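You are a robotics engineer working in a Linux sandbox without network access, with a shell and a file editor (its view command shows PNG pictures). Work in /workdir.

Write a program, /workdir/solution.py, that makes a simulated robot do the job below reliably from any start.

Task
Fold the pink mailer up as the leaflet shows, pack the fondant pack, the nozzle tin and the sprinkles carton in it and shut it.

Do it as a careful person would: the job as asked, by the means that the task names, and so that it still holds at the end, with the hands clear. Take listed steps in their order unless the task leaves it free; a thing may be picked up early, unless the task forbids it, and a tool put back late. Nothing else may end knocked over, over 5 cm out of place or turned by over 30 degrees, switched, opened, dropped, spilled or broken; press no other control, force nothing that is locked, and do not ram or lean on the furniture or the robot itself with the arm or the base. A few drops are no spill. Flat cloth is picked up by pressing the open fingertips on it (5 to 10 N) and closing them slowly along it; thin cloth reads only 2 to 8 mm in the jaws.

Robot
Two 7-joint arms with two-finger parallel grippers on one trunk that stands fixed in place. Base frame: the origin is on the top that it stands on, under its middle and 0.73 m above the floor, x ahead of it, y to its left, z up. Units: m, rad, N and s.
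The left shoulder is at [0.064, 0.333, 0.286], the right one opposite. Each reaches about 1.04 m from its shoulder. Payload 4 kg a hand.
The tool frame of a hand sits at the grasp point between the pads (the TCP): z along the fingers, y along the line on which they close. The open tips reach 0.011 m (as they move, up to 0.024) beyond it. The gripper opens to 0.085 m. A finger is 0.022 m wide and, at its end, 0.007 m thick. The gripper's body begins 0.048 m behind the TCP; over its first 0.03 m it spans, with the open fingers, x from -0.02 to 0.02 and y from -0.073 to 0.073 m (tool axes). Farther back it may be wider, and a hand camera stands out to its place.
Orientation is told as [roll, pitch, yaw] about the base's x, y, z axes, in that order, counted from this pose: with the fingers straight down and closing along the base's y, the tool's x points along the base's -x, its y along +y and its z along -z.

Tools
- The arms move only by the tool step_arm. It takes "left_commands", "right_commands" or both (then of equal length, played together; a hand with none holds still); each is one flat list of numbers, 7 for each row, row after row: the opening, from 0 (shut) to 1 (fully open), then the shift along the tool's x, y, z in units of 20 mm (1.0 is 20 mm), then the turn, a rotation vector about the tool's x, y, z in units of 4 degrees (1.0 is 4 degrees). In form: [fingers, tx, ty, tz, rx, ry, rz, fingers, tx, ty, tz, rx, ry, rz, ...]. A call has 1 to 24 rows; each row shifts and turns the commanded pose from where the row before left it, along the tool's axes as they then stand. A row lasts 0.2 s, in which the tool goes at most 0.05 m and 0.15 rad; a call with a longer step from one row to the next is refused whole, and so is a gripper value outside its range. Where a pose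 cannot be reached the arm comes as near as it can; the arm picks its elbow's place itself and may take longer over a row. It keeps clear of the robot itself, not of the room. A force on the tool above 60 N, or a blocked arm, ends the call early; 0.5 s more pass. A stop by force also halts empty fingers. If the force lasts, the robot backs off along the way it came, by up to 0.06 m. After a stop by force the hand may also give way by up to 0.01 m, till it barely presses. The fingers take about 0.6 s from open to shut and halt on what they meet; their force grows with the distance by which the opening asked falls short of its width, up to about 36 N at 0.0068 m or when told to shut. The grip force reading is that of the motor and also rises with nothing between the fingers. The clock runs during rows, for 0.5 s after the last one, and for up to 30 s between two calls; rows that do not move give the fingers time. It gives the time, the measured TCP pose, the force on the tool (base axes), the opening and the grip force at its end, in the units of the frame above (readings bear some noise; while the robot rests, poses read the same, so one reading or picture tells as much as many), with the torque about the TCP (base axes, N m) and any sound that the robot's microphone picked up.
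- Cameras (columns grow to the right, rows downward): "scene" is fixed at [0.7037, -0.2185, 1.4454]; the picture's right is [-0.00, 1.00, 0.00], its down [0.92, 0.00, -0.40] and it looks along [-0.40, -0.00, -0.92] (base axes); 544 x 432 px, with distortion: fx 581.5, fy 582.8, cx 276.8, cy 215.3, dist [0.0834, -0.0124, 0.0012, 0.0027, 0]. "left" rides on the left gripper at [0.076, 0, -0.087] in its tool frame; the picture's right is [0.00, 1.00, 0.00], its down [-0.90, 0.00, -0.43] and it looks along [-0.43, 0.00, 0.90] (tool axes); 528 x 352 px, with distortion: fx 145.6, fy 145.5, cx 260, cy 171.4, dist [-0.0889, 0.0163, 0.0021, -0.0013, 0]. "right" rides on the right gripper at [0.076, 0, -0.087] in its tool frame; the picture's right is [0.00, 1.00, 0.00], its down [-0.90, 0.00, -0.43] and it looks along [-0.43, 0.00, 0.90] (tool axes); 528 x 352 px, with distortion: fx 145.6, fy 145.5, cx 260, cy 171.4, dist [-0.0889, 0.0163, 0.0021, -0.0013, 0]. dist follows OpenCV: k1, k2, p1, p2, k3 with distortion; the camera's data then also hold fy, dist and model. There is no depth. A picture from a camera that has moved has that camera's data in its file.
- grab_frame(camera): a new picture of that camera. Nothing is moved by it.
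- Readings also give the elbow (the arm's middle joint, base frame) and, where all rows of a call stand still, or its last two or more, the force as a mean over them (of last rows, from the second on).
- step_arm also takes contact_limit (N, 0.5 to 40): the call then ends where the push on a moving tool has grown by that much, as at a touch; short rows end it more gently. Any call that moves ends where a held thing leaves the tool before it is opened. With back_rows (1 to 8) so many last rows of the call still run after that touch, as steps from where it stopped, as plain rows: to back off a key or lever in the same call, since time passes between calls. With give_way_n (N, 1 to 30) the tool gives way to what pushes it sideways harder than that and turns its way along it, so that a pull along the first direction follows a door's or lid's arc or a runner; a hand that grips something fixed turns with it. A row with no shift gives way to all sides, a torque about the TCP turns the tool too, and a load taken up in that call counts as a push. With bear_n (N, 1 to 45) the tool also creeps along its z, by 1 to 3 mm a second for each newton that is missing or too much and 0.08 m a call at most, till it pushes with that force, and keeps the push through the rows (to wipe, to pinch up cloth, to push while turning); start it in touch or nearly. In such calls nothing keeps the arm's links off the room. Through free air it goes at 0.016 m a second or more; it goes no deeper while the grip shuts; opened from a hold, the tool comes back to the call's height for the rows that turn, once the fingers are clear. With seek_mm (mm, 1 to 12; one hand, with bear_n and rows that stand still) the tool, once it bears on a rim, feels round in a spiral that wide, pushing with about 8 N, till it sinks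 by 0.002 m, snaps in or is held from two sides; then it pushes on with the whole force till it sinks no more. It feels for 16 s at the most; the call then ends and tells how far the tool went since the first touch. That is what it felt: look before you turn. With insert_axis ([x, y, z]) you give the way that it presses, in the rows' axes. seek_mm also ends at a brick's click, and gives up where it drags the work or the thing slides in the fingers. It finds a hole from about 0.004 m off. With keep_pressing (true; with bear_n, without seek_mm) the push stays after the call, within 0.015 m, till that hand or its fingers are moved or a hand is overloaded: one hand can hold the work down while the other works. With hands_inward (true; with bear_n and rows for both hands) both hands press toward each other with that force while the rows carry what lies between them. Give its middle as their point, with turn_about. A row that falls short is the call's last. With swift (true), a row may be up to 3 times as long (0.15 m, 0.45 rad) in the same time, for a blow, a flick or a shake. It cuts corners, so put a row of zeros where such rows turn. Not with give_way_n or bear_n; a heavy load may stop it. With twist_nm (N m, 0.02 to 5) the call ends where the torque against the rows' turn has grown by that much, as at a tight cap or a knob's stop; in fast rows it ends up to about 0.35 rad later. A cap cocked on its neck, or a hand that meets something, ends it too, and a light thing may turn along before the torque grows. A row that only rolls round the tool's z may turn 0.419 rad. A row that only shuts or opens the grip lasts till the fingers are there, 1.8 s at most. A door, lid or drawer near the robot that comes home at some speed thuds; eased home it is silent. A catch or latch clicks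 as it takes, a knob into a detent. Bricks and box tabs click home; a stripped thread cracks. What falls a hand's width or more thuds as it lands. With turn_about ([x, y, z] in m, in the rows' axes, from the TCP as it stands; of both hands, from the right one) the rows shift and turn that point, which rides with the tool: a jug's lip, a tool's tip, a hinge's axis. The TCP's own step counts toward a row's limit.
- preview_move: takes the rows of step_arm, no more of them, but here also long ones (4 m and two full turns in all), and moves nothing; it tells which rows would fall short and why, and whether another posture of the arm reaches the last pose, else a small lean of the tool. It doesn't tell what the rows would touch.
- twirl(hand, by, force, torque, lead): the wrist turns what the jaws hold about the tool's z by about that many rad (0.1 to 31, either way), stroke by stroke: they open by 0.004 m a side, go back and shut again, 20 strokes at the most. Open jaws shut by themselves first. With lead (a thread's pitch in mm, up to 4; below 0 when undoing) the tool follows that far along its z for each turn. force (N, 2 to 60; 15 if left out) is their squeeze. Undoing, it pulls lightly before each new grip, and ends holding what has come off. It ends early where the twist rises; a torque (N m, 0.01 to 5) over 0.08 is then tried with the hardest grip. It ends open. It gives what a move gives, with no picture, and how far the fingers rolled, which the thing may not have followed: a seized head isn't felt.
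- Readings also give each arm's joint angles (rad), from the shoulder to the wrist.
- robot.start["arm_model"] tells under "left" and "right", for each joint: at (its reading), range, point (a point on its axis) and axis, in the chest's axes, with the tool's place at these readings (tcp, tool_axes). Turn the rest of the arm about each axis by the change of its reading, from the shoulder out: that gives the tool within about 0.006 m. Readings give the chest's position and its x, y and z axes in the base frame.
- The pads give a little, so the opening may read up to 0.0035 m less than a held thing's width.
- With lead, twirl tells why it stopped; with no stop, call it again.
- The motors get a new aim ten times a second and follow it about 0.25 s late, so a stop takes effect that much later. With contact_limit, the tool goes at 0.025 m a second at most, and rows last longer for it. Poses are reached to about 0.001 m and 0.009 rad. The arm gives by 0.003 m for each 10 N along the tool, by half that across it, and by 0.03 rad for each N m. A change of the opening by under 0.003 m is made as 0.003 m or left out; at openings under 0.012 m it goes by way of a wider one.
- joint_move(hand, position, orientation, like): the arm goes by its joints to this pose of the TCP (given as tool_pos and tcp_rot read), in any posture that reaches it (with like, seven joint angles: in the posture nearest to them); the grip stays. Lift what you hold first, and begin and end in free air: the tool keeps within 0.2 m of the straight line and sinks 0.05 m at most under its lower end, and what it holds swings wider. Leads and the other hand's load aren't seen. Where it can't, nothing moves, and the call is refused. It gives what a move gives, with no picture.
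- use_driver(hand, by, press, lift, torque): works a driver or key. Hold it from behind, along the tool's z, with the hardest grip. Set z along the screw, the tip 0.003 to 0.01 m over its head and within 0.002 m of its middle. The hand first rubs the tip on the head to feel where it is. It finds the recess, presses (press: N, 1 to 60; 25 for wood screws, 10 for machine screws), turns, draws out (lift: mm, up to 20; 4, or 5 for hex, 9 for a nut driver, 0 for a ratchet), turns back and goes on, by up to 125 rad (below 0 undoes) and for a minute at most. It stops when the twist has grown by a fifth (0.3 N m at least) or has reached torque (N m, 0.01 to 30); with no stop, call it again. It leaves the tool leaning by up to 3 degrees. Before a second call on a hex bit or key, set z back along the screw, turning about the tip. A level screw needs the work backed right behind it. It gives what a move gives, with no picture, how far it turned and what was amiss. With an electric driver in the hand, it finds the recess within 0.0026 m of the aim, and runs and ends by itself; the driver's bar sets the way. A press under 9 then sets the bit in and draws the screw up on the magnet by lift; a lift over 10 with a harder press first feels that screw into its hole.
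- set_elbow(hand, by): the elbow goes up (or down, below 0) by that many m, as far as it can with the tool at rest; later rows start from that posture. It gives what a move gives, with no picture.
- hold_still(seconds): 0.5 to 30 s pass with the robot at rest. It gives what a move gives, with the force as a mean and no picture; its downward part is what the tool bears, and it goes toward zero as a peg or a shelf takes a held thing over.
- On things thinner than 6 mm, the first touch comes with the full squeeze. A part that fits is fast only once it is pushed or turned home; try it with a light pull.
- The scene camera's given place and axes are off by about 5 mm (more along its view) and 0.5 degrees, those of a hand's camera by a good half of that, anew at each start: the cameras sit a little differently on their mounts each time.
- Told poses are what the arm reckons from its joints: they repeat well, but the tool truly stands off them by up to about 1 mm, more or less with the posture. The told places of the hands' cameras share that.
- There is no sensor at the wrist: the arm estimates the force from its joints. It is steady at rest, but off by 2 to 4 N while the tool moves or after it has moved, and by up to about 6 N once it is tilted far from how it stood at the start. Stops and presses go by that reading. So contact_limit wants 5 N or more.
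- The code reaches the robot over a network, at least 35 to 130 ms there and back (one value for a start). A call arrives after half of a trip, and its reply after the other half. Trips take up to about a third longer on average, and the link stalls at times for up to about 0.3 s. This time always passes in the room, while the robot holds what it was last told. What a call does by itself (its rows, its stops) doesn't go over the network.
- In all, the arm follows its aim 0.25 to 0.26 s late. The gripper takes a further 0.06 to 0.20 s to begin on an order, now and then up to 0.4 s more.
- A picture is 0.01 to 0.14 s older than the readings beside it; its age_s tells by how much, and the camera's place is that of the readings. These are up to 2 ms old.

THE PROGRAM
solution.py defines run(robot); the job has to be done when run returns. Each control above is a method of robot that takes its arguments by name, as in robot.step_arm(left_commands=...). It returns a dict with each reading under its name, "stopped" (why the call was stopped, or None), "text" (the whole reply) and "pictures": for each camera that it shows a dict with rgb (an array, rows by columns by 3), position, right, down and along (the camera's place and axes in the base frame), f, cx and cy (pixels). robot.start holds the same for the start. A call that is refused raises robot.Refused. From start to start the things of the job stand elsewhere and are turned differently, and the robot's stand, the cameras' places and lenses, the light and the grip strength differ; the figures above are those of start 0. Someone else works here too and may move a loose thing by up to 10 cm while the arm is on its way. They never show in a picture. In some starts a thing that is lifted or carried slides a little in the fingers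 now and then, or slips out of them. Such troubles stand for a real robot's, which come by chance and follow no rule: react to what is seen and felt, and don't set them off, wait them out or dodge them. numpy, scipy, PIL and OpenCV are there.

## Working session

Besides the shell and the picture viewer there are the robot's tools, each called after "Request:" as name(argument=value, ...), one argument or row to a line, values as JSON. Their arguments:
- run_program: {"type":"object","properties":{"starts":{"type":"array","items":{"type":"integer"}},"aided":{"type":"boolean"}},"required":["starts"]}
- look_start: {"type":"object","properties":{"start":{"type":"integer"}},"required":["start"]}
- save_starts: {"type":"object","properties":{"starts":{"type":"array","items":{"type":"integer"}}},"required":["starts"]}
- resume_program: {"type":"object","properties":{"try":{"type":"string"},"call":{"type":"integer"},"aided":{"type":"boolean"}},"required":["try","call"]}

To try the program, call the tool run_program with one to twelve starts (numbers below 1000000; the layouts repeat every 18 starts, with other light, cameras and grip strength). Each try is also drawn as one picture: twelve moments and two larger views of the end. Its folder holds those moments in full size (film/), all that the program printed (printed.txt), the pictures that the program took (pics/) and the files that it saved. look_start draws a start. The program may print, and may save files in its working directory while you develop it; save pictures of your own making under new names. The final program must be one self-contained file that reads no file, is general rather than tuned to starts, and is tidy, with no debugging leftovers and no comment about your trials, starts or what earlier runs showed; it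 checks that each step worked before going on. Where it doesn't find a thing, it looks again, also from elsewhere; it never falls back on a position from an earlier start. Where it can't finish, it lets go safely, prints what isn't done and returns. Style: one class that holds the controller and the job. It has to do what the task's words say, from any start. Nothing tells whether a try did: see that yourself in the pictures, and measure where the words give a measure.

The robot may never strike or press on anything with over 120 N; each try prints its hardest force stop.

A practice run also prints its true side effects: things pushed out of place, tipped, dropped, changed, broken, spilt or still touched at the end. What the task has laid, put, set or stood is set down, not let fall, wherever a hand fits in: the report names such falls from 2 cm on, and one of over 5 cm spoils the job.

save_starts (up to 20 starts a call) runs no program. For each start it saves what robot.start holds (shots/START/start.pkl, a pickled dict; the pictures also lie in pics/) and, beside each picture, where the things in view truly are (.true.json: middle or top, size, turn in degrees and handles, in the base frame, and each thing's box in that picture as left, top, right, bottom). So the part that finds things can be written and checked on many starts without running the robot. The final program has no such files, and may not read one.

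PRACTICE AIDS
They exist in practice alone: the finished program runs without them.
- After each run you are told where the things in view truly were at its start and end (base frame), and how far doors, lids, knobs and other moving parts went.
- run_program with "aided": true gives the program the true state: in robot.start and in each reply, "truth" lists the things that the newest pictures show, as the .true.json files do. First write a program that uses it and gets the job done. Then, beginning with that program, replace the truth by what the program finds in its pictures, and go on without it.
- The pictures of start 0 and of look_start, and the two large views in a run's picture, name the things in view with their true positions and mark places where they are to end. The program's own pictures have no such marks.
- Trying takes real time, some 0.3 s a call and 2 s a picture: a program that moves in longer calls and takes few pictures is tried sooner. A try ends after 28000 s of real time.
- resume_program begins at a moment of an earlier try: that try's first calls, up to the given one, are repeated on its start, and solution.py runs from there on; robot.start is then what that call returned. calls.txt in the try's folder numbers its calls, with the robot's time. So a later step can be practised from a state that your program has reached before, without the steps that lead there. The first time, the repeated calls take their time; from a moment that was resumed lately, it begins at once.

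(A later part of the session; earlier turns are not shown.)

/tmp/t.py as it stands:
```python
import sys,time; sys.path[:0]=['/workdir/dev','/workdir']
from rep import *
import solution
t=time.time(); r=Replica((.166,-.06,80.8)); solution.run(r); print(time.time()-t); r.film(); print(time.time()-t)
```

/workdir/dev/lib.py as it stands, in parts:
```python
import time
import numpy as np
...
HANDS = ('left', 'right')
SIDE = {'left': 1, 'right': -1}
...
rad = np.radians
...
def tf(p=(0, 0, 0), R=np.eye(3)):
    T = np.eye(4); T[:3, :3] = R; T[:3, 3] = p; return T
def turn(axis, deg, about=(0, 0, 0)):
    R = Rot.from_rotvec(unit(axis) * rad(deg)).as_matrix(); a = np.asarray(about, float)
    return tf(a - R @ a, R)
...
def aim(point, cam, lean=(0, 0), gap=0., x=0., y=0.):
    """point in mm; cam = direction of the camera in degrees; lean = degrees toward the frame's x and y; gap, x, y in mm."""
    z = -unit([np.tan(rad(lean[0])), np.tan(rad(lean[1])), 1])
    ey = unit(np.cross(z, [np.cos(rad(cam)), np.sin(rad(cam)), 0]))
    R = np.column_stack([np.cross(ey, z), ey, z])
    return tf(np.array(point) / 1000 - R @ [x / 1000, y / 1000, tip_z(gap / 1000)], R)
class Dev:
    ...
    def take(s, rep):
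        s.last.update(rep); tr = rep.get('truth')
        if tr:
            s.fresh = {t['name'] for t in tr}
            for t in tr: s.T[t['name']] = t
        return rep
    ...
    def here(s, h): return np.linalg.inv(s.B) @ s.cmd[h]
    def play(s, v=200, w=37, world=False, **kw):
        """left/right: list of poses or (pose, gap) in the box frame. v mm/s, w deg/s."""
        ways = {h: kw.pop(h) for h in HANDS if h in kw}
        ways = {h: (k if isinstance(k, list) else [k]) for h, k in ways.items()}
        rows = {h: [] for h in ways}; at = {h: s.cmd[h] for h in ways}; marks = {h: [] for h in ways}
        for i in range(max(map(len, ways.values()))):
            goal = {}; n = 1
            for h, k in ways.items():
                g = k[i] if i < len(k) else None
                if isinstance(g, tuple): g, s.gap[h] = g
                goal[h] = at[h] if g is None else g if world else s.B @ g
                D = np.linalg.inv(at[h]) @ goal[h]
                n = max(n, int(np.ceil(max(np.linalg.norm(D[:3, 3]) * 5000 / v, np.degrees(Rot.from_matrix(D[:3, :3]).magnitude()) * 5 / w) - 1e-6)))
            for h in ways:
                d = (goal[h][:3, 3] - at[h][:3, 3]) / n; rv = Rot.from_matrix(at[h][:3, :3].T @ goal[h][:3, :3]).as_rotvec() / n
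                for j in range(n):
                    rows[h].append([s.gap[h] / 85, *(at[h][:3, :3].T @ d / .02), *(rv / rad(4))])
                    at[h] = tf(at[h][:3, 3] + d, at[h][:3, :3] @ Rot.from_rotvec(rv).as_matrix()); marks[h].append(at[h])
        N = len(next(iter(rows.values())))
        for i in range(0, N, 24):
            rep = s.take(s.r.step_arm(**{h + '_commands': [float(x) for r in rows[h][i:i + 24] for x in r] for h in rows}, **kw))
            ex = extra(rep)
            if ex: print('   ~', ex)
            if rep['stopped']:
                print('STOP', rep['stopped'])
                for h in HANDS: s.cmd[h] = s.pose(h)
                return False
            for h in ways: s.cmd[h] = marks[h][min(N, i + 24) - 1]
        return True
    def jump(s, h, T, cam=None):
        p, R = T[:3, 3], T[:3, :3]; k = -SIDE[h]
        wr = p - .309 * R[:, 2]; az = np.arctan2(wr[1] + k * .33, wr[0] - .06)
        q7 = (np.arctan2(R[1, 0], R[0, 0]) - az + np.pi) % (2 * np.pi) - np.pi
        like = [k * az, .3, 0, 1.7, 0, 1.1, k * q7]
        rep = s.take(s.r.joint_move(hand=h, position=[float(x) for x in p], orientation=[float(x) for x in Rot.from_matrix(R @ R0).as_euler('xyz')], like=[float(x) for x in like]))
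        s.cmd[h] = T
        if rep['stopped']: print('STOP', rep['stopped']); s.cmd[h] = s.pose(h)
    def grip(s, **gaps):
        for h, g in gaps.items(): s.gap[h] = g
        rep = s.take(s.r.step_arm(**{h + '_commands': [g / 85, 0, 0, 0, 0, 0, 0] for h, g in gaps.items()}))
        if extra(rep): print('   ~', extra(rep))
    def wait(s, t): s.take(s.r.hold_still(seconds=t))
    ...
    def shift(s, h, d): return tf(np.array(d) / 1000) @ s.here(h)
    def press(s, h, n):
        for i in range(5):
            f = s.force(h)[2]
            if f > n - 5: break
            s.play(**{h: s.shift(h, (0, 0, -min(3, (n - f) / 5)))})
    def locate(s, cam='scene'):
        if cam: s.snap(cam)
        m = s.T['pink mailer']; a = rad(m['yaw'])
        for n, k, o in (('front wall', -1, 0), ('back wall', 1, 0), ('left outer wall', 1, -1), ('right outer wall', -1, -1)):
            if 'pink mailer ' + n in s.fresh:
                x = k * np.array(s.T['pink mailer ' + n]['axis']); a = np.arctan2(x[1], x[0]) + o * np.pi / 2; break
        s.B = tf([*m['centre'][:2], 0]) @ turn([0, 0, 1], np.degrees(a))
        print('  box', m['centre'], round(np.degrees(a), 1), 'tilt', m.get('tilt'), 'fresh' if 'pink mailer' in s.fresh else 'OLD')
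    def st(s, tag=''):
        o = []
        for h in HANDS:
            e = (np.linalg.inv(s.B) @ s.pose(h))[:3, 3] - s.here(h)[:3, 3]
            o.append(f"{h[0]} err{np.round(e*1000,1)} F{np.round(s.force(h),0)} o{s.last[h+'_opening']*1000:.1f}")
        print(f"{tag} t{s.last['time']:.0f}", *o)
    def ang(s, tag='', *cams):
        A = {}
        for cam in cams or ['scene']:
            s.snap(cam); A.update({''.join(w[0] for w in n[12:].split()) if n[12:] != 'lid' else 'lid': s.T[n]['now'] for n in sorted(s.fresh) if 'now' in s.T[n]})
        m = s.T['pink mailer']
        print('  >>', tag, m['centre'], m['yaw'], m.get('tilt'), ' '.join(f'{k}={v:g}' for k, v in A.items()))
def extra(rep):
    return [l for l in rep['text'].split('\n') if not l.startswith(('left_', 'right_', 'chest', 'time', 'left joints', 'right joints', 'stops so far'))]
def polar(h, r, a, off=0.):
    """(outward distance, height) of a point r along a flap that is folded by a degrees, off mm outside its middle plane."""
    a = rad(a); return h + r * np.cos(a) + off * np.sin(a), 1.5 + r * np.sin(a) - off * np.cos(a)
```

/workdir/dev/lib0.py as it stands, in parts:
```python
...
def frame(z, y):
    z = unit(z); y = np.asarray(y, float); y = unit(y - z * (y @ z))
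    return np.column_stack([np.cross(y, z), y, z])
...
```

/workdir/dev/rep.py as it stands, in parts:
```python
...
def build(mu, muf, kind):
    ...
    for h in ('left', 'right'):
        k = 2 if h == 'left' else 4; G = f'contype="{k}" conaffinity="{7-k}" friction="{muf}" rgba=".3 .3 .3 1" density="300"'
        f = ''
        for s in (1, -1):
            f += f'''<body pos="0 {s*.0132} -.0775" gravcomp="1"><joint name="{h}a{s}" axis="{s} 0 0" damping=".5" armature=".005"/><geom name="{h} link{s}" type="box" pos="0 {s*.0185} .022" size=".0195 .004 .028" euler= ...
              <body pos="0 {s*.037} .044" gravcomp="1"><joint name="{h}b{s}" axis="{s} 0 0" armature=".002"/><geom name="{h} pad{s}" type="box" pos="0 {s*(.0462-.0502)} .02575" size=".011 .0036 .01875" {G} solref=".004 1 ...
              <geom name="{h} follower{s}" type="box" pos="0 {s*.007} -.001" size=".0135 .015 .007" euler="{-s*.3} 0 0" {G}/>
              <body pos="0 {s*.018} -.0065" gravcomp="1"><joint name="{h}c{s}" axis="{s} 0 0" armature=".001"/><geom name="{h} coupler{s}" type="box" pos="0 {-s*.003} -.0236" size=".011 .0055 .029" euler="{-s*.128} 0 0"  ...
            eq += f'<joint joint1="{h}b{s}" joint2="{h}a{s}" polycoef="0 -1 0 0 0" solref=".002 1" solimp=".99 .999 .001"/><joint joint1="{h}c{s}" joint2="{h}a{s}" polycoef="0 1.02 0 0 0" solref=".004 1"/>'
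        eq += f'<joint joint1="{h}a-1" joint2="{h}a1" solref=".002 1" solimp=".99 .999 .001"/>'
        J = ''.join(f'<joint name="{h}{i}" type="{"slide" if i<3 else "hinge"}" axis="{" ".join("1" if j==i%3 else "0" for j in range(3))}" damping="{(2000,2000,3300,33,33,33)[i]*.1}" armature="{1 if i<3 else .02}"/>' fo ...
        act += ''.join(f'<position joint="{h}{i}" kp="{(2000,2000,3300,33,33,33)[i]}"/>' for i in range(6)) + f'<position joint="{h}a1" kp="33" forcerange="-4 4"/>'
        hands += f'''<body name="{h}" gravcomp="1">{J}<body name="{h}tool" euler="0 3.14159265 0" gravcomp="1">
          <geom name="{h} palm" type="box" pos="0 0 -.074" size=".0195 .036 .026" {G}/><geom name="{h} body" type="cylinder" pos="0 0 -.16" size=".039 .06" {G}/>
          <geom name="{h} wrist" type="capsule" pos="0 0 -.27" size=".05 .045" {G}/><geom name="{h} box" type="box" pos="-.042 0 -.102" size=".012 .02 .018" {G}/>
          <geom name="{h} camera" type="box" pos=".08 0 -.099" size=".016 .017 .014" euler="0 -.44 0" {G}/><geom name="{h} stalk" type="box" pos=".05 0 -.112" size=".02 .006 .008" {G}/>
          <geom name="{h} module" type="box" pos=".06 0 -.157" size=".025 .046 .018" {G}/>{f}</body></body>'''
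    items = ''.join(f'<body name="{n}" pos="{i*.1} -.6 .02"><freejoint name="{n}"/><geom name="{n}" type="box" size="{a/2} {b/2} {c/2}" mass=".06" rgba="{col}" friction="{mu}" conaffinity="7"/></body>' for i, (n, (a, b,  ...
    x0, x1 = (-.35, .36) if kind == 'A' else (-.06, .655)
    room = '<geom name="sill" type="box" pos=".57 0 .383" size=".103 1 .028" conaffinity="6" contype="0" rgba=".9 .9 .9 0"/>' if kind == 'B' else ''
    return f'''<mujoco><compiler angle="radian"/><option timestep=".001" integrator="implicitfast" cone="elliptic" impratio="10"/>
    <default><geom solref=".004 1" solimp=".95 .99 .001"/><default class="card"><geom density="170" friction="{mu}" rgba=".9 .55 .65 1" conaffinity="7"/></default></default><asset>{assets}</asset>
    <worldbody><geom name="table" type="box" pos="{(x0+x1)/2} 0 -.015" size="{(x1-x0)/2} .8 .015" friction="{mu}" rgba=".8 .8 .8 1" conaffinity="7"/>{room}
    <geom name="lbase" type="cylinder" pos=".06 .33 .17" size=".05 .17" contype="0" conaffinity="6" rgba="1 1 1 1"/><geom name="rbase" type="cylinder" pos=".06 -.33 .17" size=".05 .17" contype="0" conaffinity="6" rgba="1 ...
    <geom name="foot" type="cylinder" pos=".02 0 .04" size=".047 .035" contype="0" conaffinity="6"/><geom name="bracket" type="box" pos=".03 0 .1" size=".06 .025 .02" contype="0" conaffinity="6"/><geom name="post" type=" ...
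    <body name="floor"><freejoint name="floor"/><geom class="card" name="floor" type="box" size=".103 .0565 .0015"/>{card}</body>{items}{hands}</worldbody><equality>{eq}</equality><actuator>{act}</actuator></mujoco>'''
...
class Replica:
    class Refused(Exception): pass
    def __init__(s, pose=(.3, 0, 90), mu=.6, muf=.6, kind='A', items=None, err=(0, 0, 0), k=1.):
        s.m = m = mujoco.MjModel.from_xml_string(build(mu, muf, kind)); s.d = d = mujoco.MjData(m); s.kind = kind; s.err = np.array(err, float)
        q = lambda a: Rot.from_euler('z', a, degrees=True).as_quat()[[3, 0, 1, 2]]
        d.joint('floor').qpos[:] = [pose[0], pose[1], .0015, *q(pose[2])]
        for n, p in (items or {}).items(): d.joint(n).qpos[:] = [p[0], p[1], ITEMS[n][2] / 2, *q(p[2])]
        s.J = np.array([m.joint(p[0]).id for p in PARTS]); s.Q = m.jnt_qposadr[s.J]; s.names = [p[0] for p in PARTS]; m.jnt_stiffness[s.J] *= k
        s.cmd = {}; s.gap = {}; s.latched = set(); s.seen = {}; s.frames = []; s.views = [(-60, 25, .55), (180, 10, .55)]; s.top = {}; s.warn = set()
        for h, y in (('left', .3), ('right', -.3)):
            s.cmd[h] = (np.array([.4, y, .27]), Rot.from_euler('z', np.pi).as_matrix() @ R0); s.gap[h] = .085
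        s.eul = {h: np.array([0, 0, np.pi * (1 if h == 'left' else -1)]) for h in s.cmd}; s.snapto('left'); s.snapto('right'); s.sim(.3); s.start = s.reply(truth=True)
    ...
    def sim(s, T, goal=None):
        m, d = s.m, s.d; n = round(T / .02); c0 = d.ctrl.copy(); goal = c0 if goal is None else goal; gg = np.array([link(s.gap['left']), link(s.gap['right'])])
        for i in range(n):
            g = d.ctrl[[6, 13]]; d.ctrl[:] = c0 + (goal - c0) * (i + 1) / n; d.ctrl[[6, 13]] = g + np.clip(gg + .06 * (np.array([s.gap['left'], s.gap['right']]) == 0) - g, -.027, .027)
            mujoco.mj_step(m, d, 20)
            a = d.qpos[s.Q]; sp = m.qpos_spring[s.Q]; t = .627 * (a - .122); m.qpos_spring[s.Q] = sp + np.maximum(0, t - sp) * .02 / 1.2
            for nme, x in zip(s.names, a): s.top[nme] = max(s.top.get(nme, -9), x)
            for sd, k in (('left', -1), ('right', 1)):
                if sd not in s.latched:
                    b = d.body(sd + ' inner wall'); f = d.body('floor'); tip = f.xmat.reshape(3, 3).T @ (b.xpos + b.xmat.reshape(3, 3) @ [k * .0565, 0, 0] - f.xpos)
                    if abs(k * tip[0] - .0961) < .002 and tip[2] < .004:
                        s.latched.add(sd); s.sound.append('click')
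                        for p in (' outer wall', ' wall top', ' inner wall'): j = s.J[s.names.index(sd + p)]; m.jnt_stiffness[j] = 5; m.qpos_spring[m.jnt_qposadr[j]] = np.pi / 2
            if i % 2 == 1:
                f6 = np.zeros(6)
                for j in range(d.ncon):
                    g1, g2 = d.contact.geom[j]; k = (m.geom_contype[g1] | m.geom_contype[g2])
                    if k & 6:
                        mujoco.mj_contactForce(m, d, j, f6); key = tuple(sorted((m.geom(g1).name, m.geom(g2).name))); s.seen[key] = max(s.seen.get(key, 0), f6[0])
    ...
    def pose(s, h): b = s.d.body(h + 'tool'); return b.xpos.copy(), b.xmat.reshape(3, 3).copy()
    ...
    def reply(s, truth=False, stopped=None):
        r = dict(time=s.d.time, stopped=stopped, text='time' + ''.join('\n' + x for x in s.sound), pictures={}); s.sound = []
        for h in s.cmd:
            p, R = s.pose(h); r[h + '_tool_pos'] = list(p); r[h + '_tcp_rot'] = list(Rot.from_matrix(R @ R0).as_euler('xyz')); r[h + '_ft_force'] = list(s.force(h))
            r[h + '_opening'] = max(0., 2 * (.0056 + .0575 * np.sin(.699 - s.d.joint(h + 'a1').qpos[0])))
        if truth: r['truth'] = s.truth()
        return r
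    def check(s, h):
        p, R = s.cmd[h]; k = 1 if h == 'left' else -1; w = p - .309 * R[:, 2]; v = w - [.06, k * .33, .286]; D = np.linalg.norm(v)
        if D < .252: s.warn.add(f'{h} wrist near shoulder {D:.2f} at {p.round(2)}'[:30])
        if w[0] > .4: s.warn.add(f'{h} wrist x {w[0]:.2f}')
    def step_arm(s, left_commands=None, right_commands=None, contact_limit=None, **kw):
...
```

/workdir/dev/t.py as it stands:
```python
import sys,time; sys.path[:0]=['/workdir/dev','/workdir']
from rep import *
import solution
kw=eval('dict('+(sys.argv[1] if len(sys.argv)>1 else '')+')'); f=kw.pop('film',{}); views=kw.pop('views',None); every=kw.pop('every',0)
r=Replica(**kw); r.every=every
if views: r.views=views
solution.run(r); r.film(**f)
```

```bash
cd /workdir
python3 - <<'EOF'
s=open('dev/lib.py').read()
a=s.index("    def play("); b=s.index("    def jump(")
s=s[:a]+'''    def play(s, v=200, w=37, world=False, **kw):
        """left/right: list of poses or (pose, gap) in the box frame. v mm/s, w deg/s."""
        ways = {h: kw.pop(h) for h in HANDS if h in kw}
        ways = {h: (k if isinstance(k, list) else [k]) for h, k in ways.items()}
        marks = {h: [(s.cmd[h], s.gap[h])] for h in ways}
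        for i in range(max(map(len, ways.values()))):
            goal = {}; n = 1
            for h, k in ways.items():
                g = k[i] if i < len(k) else None; A, gap = marks[h][-1]
                if isinstance(g, tuple): g, gap = g
                goal[h] = (A if g is None else g if world else s.B @ g, gap)
                D = np.linalg.inv(A) @ goal[h][0]
                n = max(n, int(np.ceil(max(np.linalg.norm(D[:3, 3]) * 5000 / v, np.degrees(Rot.from_matrix(D[:3, :3]).magnitude()) * 5 / w) - 1e-6)))
            for h in ways:
                A = marks[h][-1][0]; G, gap = goal[h]; rv = Rot.from_matrix(A[:3, :3].T @ G[:3, :3]).as_rotvec()
                marks[h] += [(tf(A[:3, 3] + (G[:3, 3] - A[:3, 3]) * t, A[:3, :3] @ Rot.from_rotvec(rv * t).as_matrix()), gap) for t in np.arange(1, n + 1) / n]
        return s.send({h: m[1:] for h, m in marks.items()}, **kw)
    def send(s, marks, **kw):
        while marks[next(iter(marks))]:
            rows = {}
            for h, m in marks.items():
                A = s.cmd[h]; rows[h + '_commands'] = []
                for G, gap in m[:24]:
                    D = np.linalg.inv(A) @ G; A = G
                    rows[h + '_commands'] += [float(x) for x in (gap / 85, *(D[:3, 3] / .02), *(Rot.from_matrix(D[:3, :3]).as_rotvec() / rad(4)))]
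            rep = s.take(s.r.step_arm(**rows, **kw)); ex = extra(rep)
            if ex: print('   ~', ex)
            if rep['stopped']:
                for h in marks: s.cmd[h] = s.pose(h)
                if 'held thing' not in rep['stopped']: return False
                k = int(re.search(r'row (\\d+)', rep['stopped']).group(1)) - 1
                for h in marks: s.gap[h] = marks[h][k][1]
                if not s.play(world=True, **{h: m[k][0] for h, m in marks.items()}): return False
                marks = {h: m[k + 1:] for h, m in marks.items()}; continue
            for h, m in marks.items(): s.cmd[h], s.gap[h] = m[:24][-1]
            marks = {h: m[24:] for h, m in marks.items()}
        return True
'''+s[b:]
s=s.replace('import time','import re, time')
open('dev/lib.py','w').write(s)
EOF
sed -i 's/mu=.6, muf=.6/mu=.35, muf=.6/; s/timestep=".001"/timestep=".002"/; s/mj_step(m, d, 20)/mj_step(m, d, 10)/; s/solref=".002 1"/solref=".004 1"/g' dev/rep.py
cat > dev/st.py <<'EOF'
def front(d, k=1, top=150):
    H, P = ('left', 'right') if k * d.B[1, 0] > 0 else ('right', 'left')
    hold = lambda z: aim((k * 55, 20, z), 90, gap=68)
    tip = lambda u, v, z: aim((k * u, v, z), 90, (0, 2), x=11)
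    d.grip(**{H: 68, P: 0})
    d.play(**{H: [hold(90), hold(8)], P: [tip(-25, -121, 90), tip(-25, -121, 8)]})
    d.play(**{H: hold(-6), P: tip(-25, -121, -2)}, v=40); d.press(H, 28); d.st('hold')
    def edge(a): return tip(-25, -polar(56.5, 50.5, a)[0], 57.5 * np.sin(rad(a)) - a * .1)
    d.play(**{P: tip(-25, -107, -2)}, v=40); d.st('push')
    d.play(**{P: [edge(a) for a in (0, 4, 8, 14, 20, 26, 32, 38, 44)]}); d.ang('44', P)
    def face(a):
        v, z = polar(56.5, 45, a, 1.5); return tip(np.interp(a, (50, 110), (-25, -75)), -v, z)
    d.play(**{P: [tip(-25, -103, 30)] + [face(a) for a in range(60, top + 1, 10)]}); d.st('top'); d.ang('top', P); d.wait(5)
    d.play(**{P: [face(a) for a in range(top - 15, top - 90, -15)]}); d.play(**{P: d.shift(P, (0, -10, 60)), H: hold(90)}); d.ang('rest', P)
    return H, P
EOF
cat > dev/e14.py <<'EOF'
def run(robot):
    d = Dev(robot); d.locate('left')
    d.play(left=d.shift('left', (30, 0, 80)))
    for a in (-150, 150): d.play(left=aim((55, -30, 130), -20 if a < 0 else 60), right=aim((-130, -130, 200), 150 if a < 0 else 100))
    H, P = front(d); d.locate(P)
    d.play(left=aim((250, -50, 200), 90)); d.grip(right=50)
    G = aim((-30, -56.5, 28), 180)
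    d.play(right=[tf((0, 0, .05)) @ G, G]); d.grip(right=0); d.st('pinch'); d.ang('pinched', 'right')
    d.play(right=tf((0, 0, .04)) @ turn([1, 0, 0], 35, (0, -.0565, 0)) @ G, v=50); d.st('up'); d.ang('up', 'scene', 'left')
    d.play(right=G, v=50); d.st('down'); d.ang('down')
EOF
cat dev/lib.py dev/st.py dev/e14.py > solution.py; time python3 dev/t.py "pose=(.241,-.096,84)"; tail -3 runs/018_start8/calls.txt
```

```text
      contacts:  
  box [0.241, -0.096, 0.0015] 84.0 tilt 0.0 fresh
hold t13 l err[0.  0.  9.2] F[ 0.  0. 30.] o68.6 r err[-0. -0.  2.] F[-0. -0.  7.] o0.0
push t13 l err[0.1 0.4 9. ] F[ 0.  1. 30.] o69.2 r err[-0.3 -6.2  2.1] F[ -1. -12.   7.] o0.0
      contacts: front wall/R pad1 4, front wall/R pad-1 4 ['left wrist x 0.40']
  >> 44 [0.2386, -0.0957, 0.0014] 83.2 0.0 bw=0.3 fw=41.1 lbe=0.1 lfe=-0.2 liw=-0.1 llw=-0.2 low=0.1 lwt=-0.1 lid=-0.4 rbe=0.1 rfe=-0.2 riw=-0.2 rlw=-0.1 row=0.2 rwt=-0.1 tf=-0
top t18 l err[-0.3  2.   8.6] F[-1.  4. 28.] o70.4 r err[ 1.  -2.5  3.6] F[ 2. -5. 12.] o0.0
      contacts: front wall/R pad1 8, front wall/R pad-1 7 
  >> top [0.2365, -0.0965, 0.0014] 82.1 0.0 bw=0.5 fw=138.5 lbe=0.1 lfe=-8.1 liw=-0.2 llw=-0.2 low=0.1 lwt=-0 lid=-0.7 rbe=0.1 rfe=-8.1 riw=-0.2 rlw=-0.2 row=0.2 rwt=-0.1 tf=0.1
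      contacts: front wall/R pad1 5, front wall/R pad-1 5 
  >> rest [0.2362, -0.0966, 0.0015] 81.8 0.0 bw=-0 fw=82.2 lbe=0 lfe=-0 liw=-0 llw=0 low=0 lwt=0 lid=0 rbe=0 rfe=-0 riw=-0 rlw=0 row=0 rwt=0 tf=-0
      contacts:  
  box [0.2362, -0.0966, 0.0015] 81.8 tilt 0.0 fresh
pinch t34 l err[ 0. -0.  0.] F[-0.  0. -0.] o68.0 r err[-0.  -0.1  0. ] F[-0. -0.  0.] o2.5
      contacts: front wall/R pad-1 6, front wall/R pad1 6 
  >> pinched [0.2362, -0.0967, 0.0016] 81.8 0.1 bw=0.1 fw=89.8 lbe=0.1 lfe=-0 liw=-0 llw=0 low=0 lwt=-0 lid=-0 rbe=0 rfe=-0 riw=-0 rlw=0 row=0 rwt=-0 tf=-0
up t35 l err[ 0. -0.  0.] F[-0.  0. -0.] o68.0 r err[ 0.   0.  -0.2] F[ 0.  0. -1.] o2.5
      contacts: front wall/R pad1 7, front wall/R pad-1 7 ['right wrist x 0.42', 'right wrist x 0.45', 'right wrist x 0.49']
      contacts:  
  >> up [0.2379, -0.097, 0.0497] 81.8 9.0 bw=-7.1 fw=64.2 lbe=-0.3 lfe=-0.1 liw=-0.3 llw=-0.2 low=-1.6 lwt=-0.4 lid=-4 rbe=-0.3 rfe=-0.1 riw=-0.3 rlw=-0.2 row=-1.6 rwt=-0.4 tf=-0.4
down t37 l err[ 0. -0.  0.] F[-0.  0. -0.] o68.0 r err[-0.1 -0.   0.1] F[-0. -0.  0.] o2.5
      contacts: front wall/R pad1 7, front wall/R pad-1 7 ['right wrist x 0.42', 'right wrist x 0.45']
  >> down [0.2361, -0.0967, 0.0015] 81.8 0.0 bw=0.1 fw=89.9 lbe=-0 lfe=-0 liw=-0.1 llw=-0.1 low=0 lwt=-0 lid=0 rbe=0.1 rfe=-0 riw=-0.1 rlw=-0 row=0.1 rwt=-0 tf=-0.1
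37 63.6 s step_arm
38 64.5 s step_arm
39 64.6 s grab_frame
real	0m6.595s
user	0m6.145s
sys	0m0.222s
```

```bash
cd /workdir; python3 - <<'EOF'
s=open('dev/lib.py').read()
s=s.replace("    def jump(","""    def swing(s, h, T, n=6):
        \"\"\"Poses from the hand's place to T (box frame) that roll the wrist the way its last joint allows.\"\"\"
        def split(A):
            lean = np.cross([0, 0, -1], A[:3, 2]); lean *= np.arccos(np.clip(-A[2, 2], -1, 1)) / max(np.linalg.norm(lean), 1e-9)
            x = Rot.from_rotvec(-lean).apply(A[:3, 0]); wrist = A[:3, 3] - .309 * A[:3, 2]
            return lean, np.arctan2(x[1], x[0]), np.arctan2(wrist[1] - SIDE[h] * .33, wrist[0] - .06)
        A, G = s.cmd[h], s.B @ T; (l0, c0, a0), (l1, c1, a1) = split(A), split(G)
        now = -SIDE[h] * s.last[h + '_joint angles'][6] - (a1 - a0)
        roll = (now + c1 - c0 + np.pi) % (2 * np.pi) - np.pi - now
        return [np.linalg.inv(s.B) @ tf(A[:3, 3] + (G[:3, 3] - A[:3, 3]) * t, Rot.from_rotvec(l0 + (l1 - l0) * t).as_matrix() @ Rot.from_euler('z', c0 + roll * t).as_matrix() @ np.diag([1, -1, -1])) for t in np.arange(1, n + 1) / n]
    def travel(s, **goals): return s.play(w=42, v=240, **{h: s.swing(h, T) for h, T in goals.items()})
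    def jump(""")
open('dev/lib.py','w').write(s)
s=open('dev/rep.py').read()
s=s.replace("            r[h + '_opening'] =","            r[h + '_joint angles'] = [0] * 6 + [s.q7(h)]\n            r[h + '_opening'] =")
s=s.replace("    def check(s, h):","""    def q7(s, h):
        p, R = s.cmd[h]; k = 1 if h == 'left' else -1; w = p - .309 * R[:, 2]
        return -k * (-s.eul[h][2] * -1 + s.q0[h] - np.arctan2(w[1] - k * .33, w[0] - .06))
    q0 = {'left': -np.pi, 'right': np.pi}
    def check(s, h):
        if abs(s.q7(h)) > 2.95: s.warn.add(h + ' q7 limit')""")
open('dev/rep.py','w').write(s)
s=open('dev/e14.py').read()
s=s.replace("    for a in (-150, 150): d.play(left=aim((55, -30, 130), -20 if a < 0 else 60), right=aim((-130, -130, 200), 150 if a < 0 else 100))","    d.travel(left=aim((80, -30, 130), 90), right=aim((-130, -130, 200), 90)); print([d.last[h+'_joint angles'] for h in HANDS])")
s=s.replace("d.play(right=[tf((0, 0, .05)) @ G, G])","d.travel(right=tf((0, 0, .05)) @ G); d.play(right=G)").replace("G = aim((-30, -56.5, 28), 180)","G = aim((-30, -56.5, 28), 0)")
open('dev/e14.py','w').write(s)
EOF
cat dev/lib.py dev/st.py dev/e14.py > solution.py; time python3 dev/t.py "pose=(.241,-.096,84)" | cut -c1-150
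```

```text
      contacts:  
  box [0.241, -0.096, 0.0015] 84.0 tilt 0.0 fresh
[[0, 0, 0, 0, 0, 0, np.float64(2.2355830943149098)], [0, 0, 0, 0, 0, 0, np.float64(2.7388930964571516)]]
hold t11 l err[0.  0.  9.2] F[ 0.  0. 30.] o68.6 r err[-0. -0.  2.] F[-0. -0.  7.] o0.0
push t12 l err[0.1 0.4 9. ] F[ 0.  1. 30.] o69.2 r err[-0.3 -6.2  2.1] F[ -1. -12.   7.] o0.0
      contacts: front wall/R pad1 4, front wall/R pad-1 4 ['left wrist x 0.40']
  >> 44 [0.2386, -0.0957, 0.0014] 83.2 0.0 bw=0.3 fw=41.1 lbe=0.1 lfe=-0.2 liw=-0.1 llw=-0.2 low=0.1 lwt=-0.1 lid=-0.4 rbe=0.1 rfe=-0.2 riw=-0.2 rlw=-
top t17 l err[-0.3  2.   8.6] F[-1.  4. 28.] o70.4 r err[ 1.  -2.5  3.7] F[ 2. -5. 12.] o0.0
      contacts: front wall/R pad1 7, front wall/R pad-1 6 
  >> top [0.2366, -0.0964, 0.0014] 82.2 0.0 bw=0.5 fw=138.6 lbe=0.1 lfe=-8.3 liw=-0.2 llw=-0.2 low=0.1 lwt=-0 lid=-0.7 rbe=0.1 rfe=-8.3 riw=-0.2 rlw=-
      contacts: front wall/R pad1 5, front wall/R pad-1 5 
  >> rest [0.2363, -0.0965, 0.0015] 81.8 0.0 bw=-0 fw=82.3 lbe=0 lfe=-0 liw=-0 llw=0 low=0 lwt=0 lid=-0 rbe=0 rfe=-0 riw=-0 rlw=0 row=0 rwt=0 tf=-0
      contacts:  
  box [0.2363, -0.0965, 0.0015] 81.8 tilt 0.0 fresh
pinch t32 l err[ 0. -0.  0.] F[-0.  0. -0.] o68.0 r err[-0.  -0.1  0. ] F[-0. -0.  0.] o2.5
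      contacts: front wall/R pad1 6, front wall/R pad-1 7 
  >> pinched [0.2363, -0.0965, 0.0016] 81.8 0.1 bw=0.1 fw=89.8 lbe=0.1 lfe=-0 liw=-0 llw=0 low=0 lwt=-0 lid=-0 rbe=0 rfe=-0 riw=-0 rlw=0 row=0 rwt=-0 
up t34 l err[ 0. -0.  0.] F[-0.  0. -0.] o68.0 r err[ 0.   0.  -0.2] F[ 0.  0. -1.] o2.5
      contacts: front wall/R pad1 7, front wall/R pad-1 7 ['right wrist x 0.42', 'right wrist x 0.46', 'right wrist x 0.49']
      contacts:  
  >> up [0.238, -0.0968, 0.0498] 81.9 9.1 bw=-7.1 fw=64.3 lbe=-0.3 lfe=-0.1 liw=-0.3 llw=-0.2 low=-1.6 lwt=-0.4 lid=-4 rbe=-0.3 rfe=-0.1 riw=-0.3 rlw=
down t35 l err[ 0. -0.  0.] F[-0.  0. -0.] o68.0 r err[-0.1 -0.   0.1] F[-0. -0.  0.] o2.5
      contacts: front wall/R pad1 7, front wall/R pad-1 7 ['right wrist x 0.42', 'right wrist x 0.46']
  >> down [0.2363, -0.0966, 0.0016] 81.9 0.1 bw=0.1 fw=89.9 lbe=-0 lfe=-0 liw=-0.1 llw=-0.1 low=0 lwt=-0 lid=0 rbe=0.1 rfe=-0 riw=-0.1 rlw=-0 row=0 rw
real	0m5.122s
user	0m5.215s
sys	0m0.079s
```

Request:
resume_program(
  try="018_start8",
  call=39,
  aided=true,
)

```text
start 8: the program ran to its end; ended at 114 s after 33 calls; force stops 0; side effects: none; picture: runs/019_start8/film.png
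truly, at the start (base frame, m): pink mailer middle [0.166, -0.06, 0.002], turned 81.0 degrees; fondant pack middle [0.187, -0.383, 0.012], turned 0.0 degrees; pink mailer inside top [0.162, -0.059, 0.003], turned 81.0 degrees; nozzle tin middle [0.157, 0.322, 0.011], turned 93.0 degrees; sprinkles carton middle [0.091, 0.226, 0.013], turned 119.0 degrees; pink mailer right front ear middle [0.269, 0.049, 0.002], turned to -0.0 degrees (shut 90.0, open 0.0); pink mailer left front ear middle [0.228, -0.197, 0.002], turned to -0.0 degrees (shut 90.0, open 0.0); pink mailer right inner wall middle [0.198, 0.134, 0.002], turned to 0.0 degrees (shut 90.0, open 0.0); pink mailer right wall top middle [0.193, 0.103, 0.002], turned to 0.0 degrees (shut 90.0, open 0.0); pink mailer front wall middle [0.25, -0.074, 0.002], turned to 0.0 degrees (shut 90.0, open 0.0); pink mailer right outer wall middle [0.188, 0.071, 0.002], turned to -0.0 degrees (shut 90.0, open 0.0); pink mailer left outer wall middle [0.144, -0.191, 0.002], turned to -0.0 degrees (shut 90.0, open 0.0); pink mailer left wall top middle [0.139, -0.222, 0.002], turned to 0.0 degrees (shut 90.0, open 0.0); pink mailer left inner wall middle [0.134, -0.254, 0.002], turned to 0.0 degrees (shut 90.0, open 0.0); pink mailer right back ear middle [0.103, 0.077, 0.002], turned to 0.0 degrees (shut 90.0, open 0.0)
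truly, at the end (base frame, m): pink mailer middle [0.238, -0.097, 0.002], turned 83.0 degrees; fondant pack middle [0.187, -0.383, 0.012], turned 0.0 degrees; pink mailer inside top [0.234, -0.096, 0.003], turned 83.0 degrees; nozzle tin middle [0.157, 0.322, 0.011], turned 93.0 degrees; sprinkles carton middle [0.091, 0.226, 0.013], turned 119.0 degrees; pink mailer front wall middle [0.323, -0.108, 0.002], turned to 0.0 degrees (shut 90.0, open 0.0); pink mailer left front ear middle [0.306, -0.231, 0.002], turned to 0.7 degrees (shut 90.0, open 0.0); pink mailer left outer wall middle [0.221, -0.228, 0.002], turned to 0.1 degrees (shut 90.0, open 0.0); pink mailer back wall middle [0.153, -0.086, 0.002], turned to 0.0 degrees (shut 90.0, open 0.0); pink mailer left wall top middle [0.217, -0.26, 0.002], turned to 0.0 degrees (shut 90.0, open 0.0); pink mailer right front ear middle [0.338, 0.016, 0.002], turned to 0.7 degrees (shut 90.0, open 0.0); pink mailer left back ear middle [0.139, -0.21, 0.002], turned to 0.6 degrees (shut 90.0, open 0.0); pink mailer right outer wall middle [0.255, 0.035, 0.002], turned to 0.1 degrees (shut 90.0, open 0.0); pink mailer left inner wall middle [0.213, -0.292, 0.002], turned to -0.0 degrees (shut 90.0, open 0.0); pink mailer right wall top middle [0.259, 0.067, 0.002], turned to -0.0 degrees (shut 90.0, open 0.0); pink mailer right back ear middle [0.171, 0.038, 0.002], turned to 0.8 degrees (shut 90.0, open 0.0)
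truly, parts that move: pink mailer right front ear turns from 90 (shut) to 0 (open) degrees: -0 at the start, -0 to 0.8 on the way, 0.7 at the end; pink mailer left front ear turns from 90 (shut) to 0 (open) degrees: -0 at the start, -0 to 0.7 on the way, 0.7 at the end; pink mailer right inner wall turns from 90 (shut) to 0 (open) degrees: 0 at the start, -0.1 to 0 on the way, -0 at the end; pink mailer right wall top turns from 90 (shut) to 0 (open) degrees: 0 at the start, 0 to 0 on the way, -0 at the end; pink mailer front wall turns from 90 (shut) to 0 (open) degrees: 0 at the start, 0 to 0.5 on the way, 0 at the end; pink mailer right outer wall turns from 90 (shut) to 0 (open) degrees: -0 at the start, -0 to 0.4 on the way, 0.1 at the end; pink mailer left outer wall turns from 90 (shut) to 0 (open) degrees: -0 at the start, -0 to 0.2 on the way, 0.1 at the end; pink mailer left wall top turns from 90 (shut) to 0 (open) degrees: 0 at the start, 0 to 0 on the way, 0 at the end
  box [0.241, -0.096, 0.002] 84.2 tilt 0 fresh
[[0.284, 0.74, -1.171, 1.829, 0.763, 1.11, 1.508], [-0.119, 0.14, -0.459, 2.025, 0.07, 0.991, 2.674]]
hold t84 l err[-2.1  0.3 13.3] F[ 1.  1. 25.] o71.7 r err[ 0.5 -0.2  2. ] F[-2.  2.  9.] o0.0
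push t85 l err[-2.   0.4 13.2] F[ 1.  2. 25.] o71.7 r err[ 0.3 -7.2  2.2] F[ -3. -11.   4.] o0.0
  >> 44 [0.238, -0.097, 0.002] 83.0 0 bw=0 fw=0 lfe=0.7 low=0.1 lid=-0 rbe=0.8 rfe=0.7 riw=-0 rlw=0.2 row=0.1 rwt=-0
top t90 l err[-1.8  1.6 13.1] F[ 2.  3. 23.] o71.7 r err[ 0.4  0.3 -1.8] F[-1.  0. -1.] o0.0
  >> top [0.238, -0.097, 0.002] 83.0 0 bw=0 fw=0 lbe=0.6 lfe=0.7 liw=-0 low=0.1 lwt=0 rbe=0.8 rfe=0.7 row=0.1 rwt=-0
   ~ ['stopped in row 2 (left hand): the held thing left the tool; the commanded pose is now the measured one']
  >> rest [0.238, -0.097, 0.002] 83.0 0 bw=0 fw=0 lfe=0.7 low=0.1 lid=-0 rbe=0.8 rfe=0.7 riw=-0 rlw=0.2 row=0.1 rwt=-0
  box [0.238, -0.097, 0.002] 82.5 tilt 0 fresh
pinch t110 l err[-0.2  0.1 -0.2] F[-2. -1. -1.] o69.4 r err[ 0.  -0.3  0.5] F[-1.  1. -0.] o0.0
  >> pinched [0.238, -0.097, 0.002] 83.0 0 bw=0 fw=0 lbe=0.6 lfe=0.7 liw=-0 low=0.1 lwt=0 rbe=0.8 rfe=0.7 row=0.1 rwt=-0
up t111 l err[-0.2  0.  -0.1] F[-2. -1. -1.] o69.4 r err[-0.3 -0.5  0.6] F[-1. -0. -1.] o0.0
  >> up [0.238, -0.097, 0.002] 83.0 0 bw=0 fw=0 lbe=0.6 lfe=0.7 liw=-0 low=0.1 lwt=0 rfe=0.7 riw=-0 row=0.1 rwt=-0
down t114 l err[-0.2  0.1 -0.2] F[-2. -1. -1.] o69.4 r err[-0.3  0.4  0.5] F[ 0. -1. -0.] o0.0
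  >> down [0.238, -0.097, 0.002] 83.0 0 bw=0 fw=0 lbe=0.6 lfe=0.7 liw=-0 low=0.1 lwt=0 rbe=0.8 rfe=0.7 row=0.1 rwt=-0
```

```bash
cd /workdir; ls; ls dev runs
```

```text
dev
geo.py
pics
runs
shots
solution.py
start0
v
dev:
cam.py
e1.py
e10.py
e11.py
e12.py
e13.py
e14.py
e2.py
e3.py
e4.py
e5.py
e6.py
e7.py
e8.py
e9.py
lib.py
lib0.py
mont.py
rep.py
st.py
t.py

runs:
002_start6
003_start8
004_start8
005_start4
006_start4
007_start4
008_start4
009_start4
010_start4
011_start4
012_start4
013_start6
014_start6
015_start8
016_start8
017_start8
018_start8
019_start8
```

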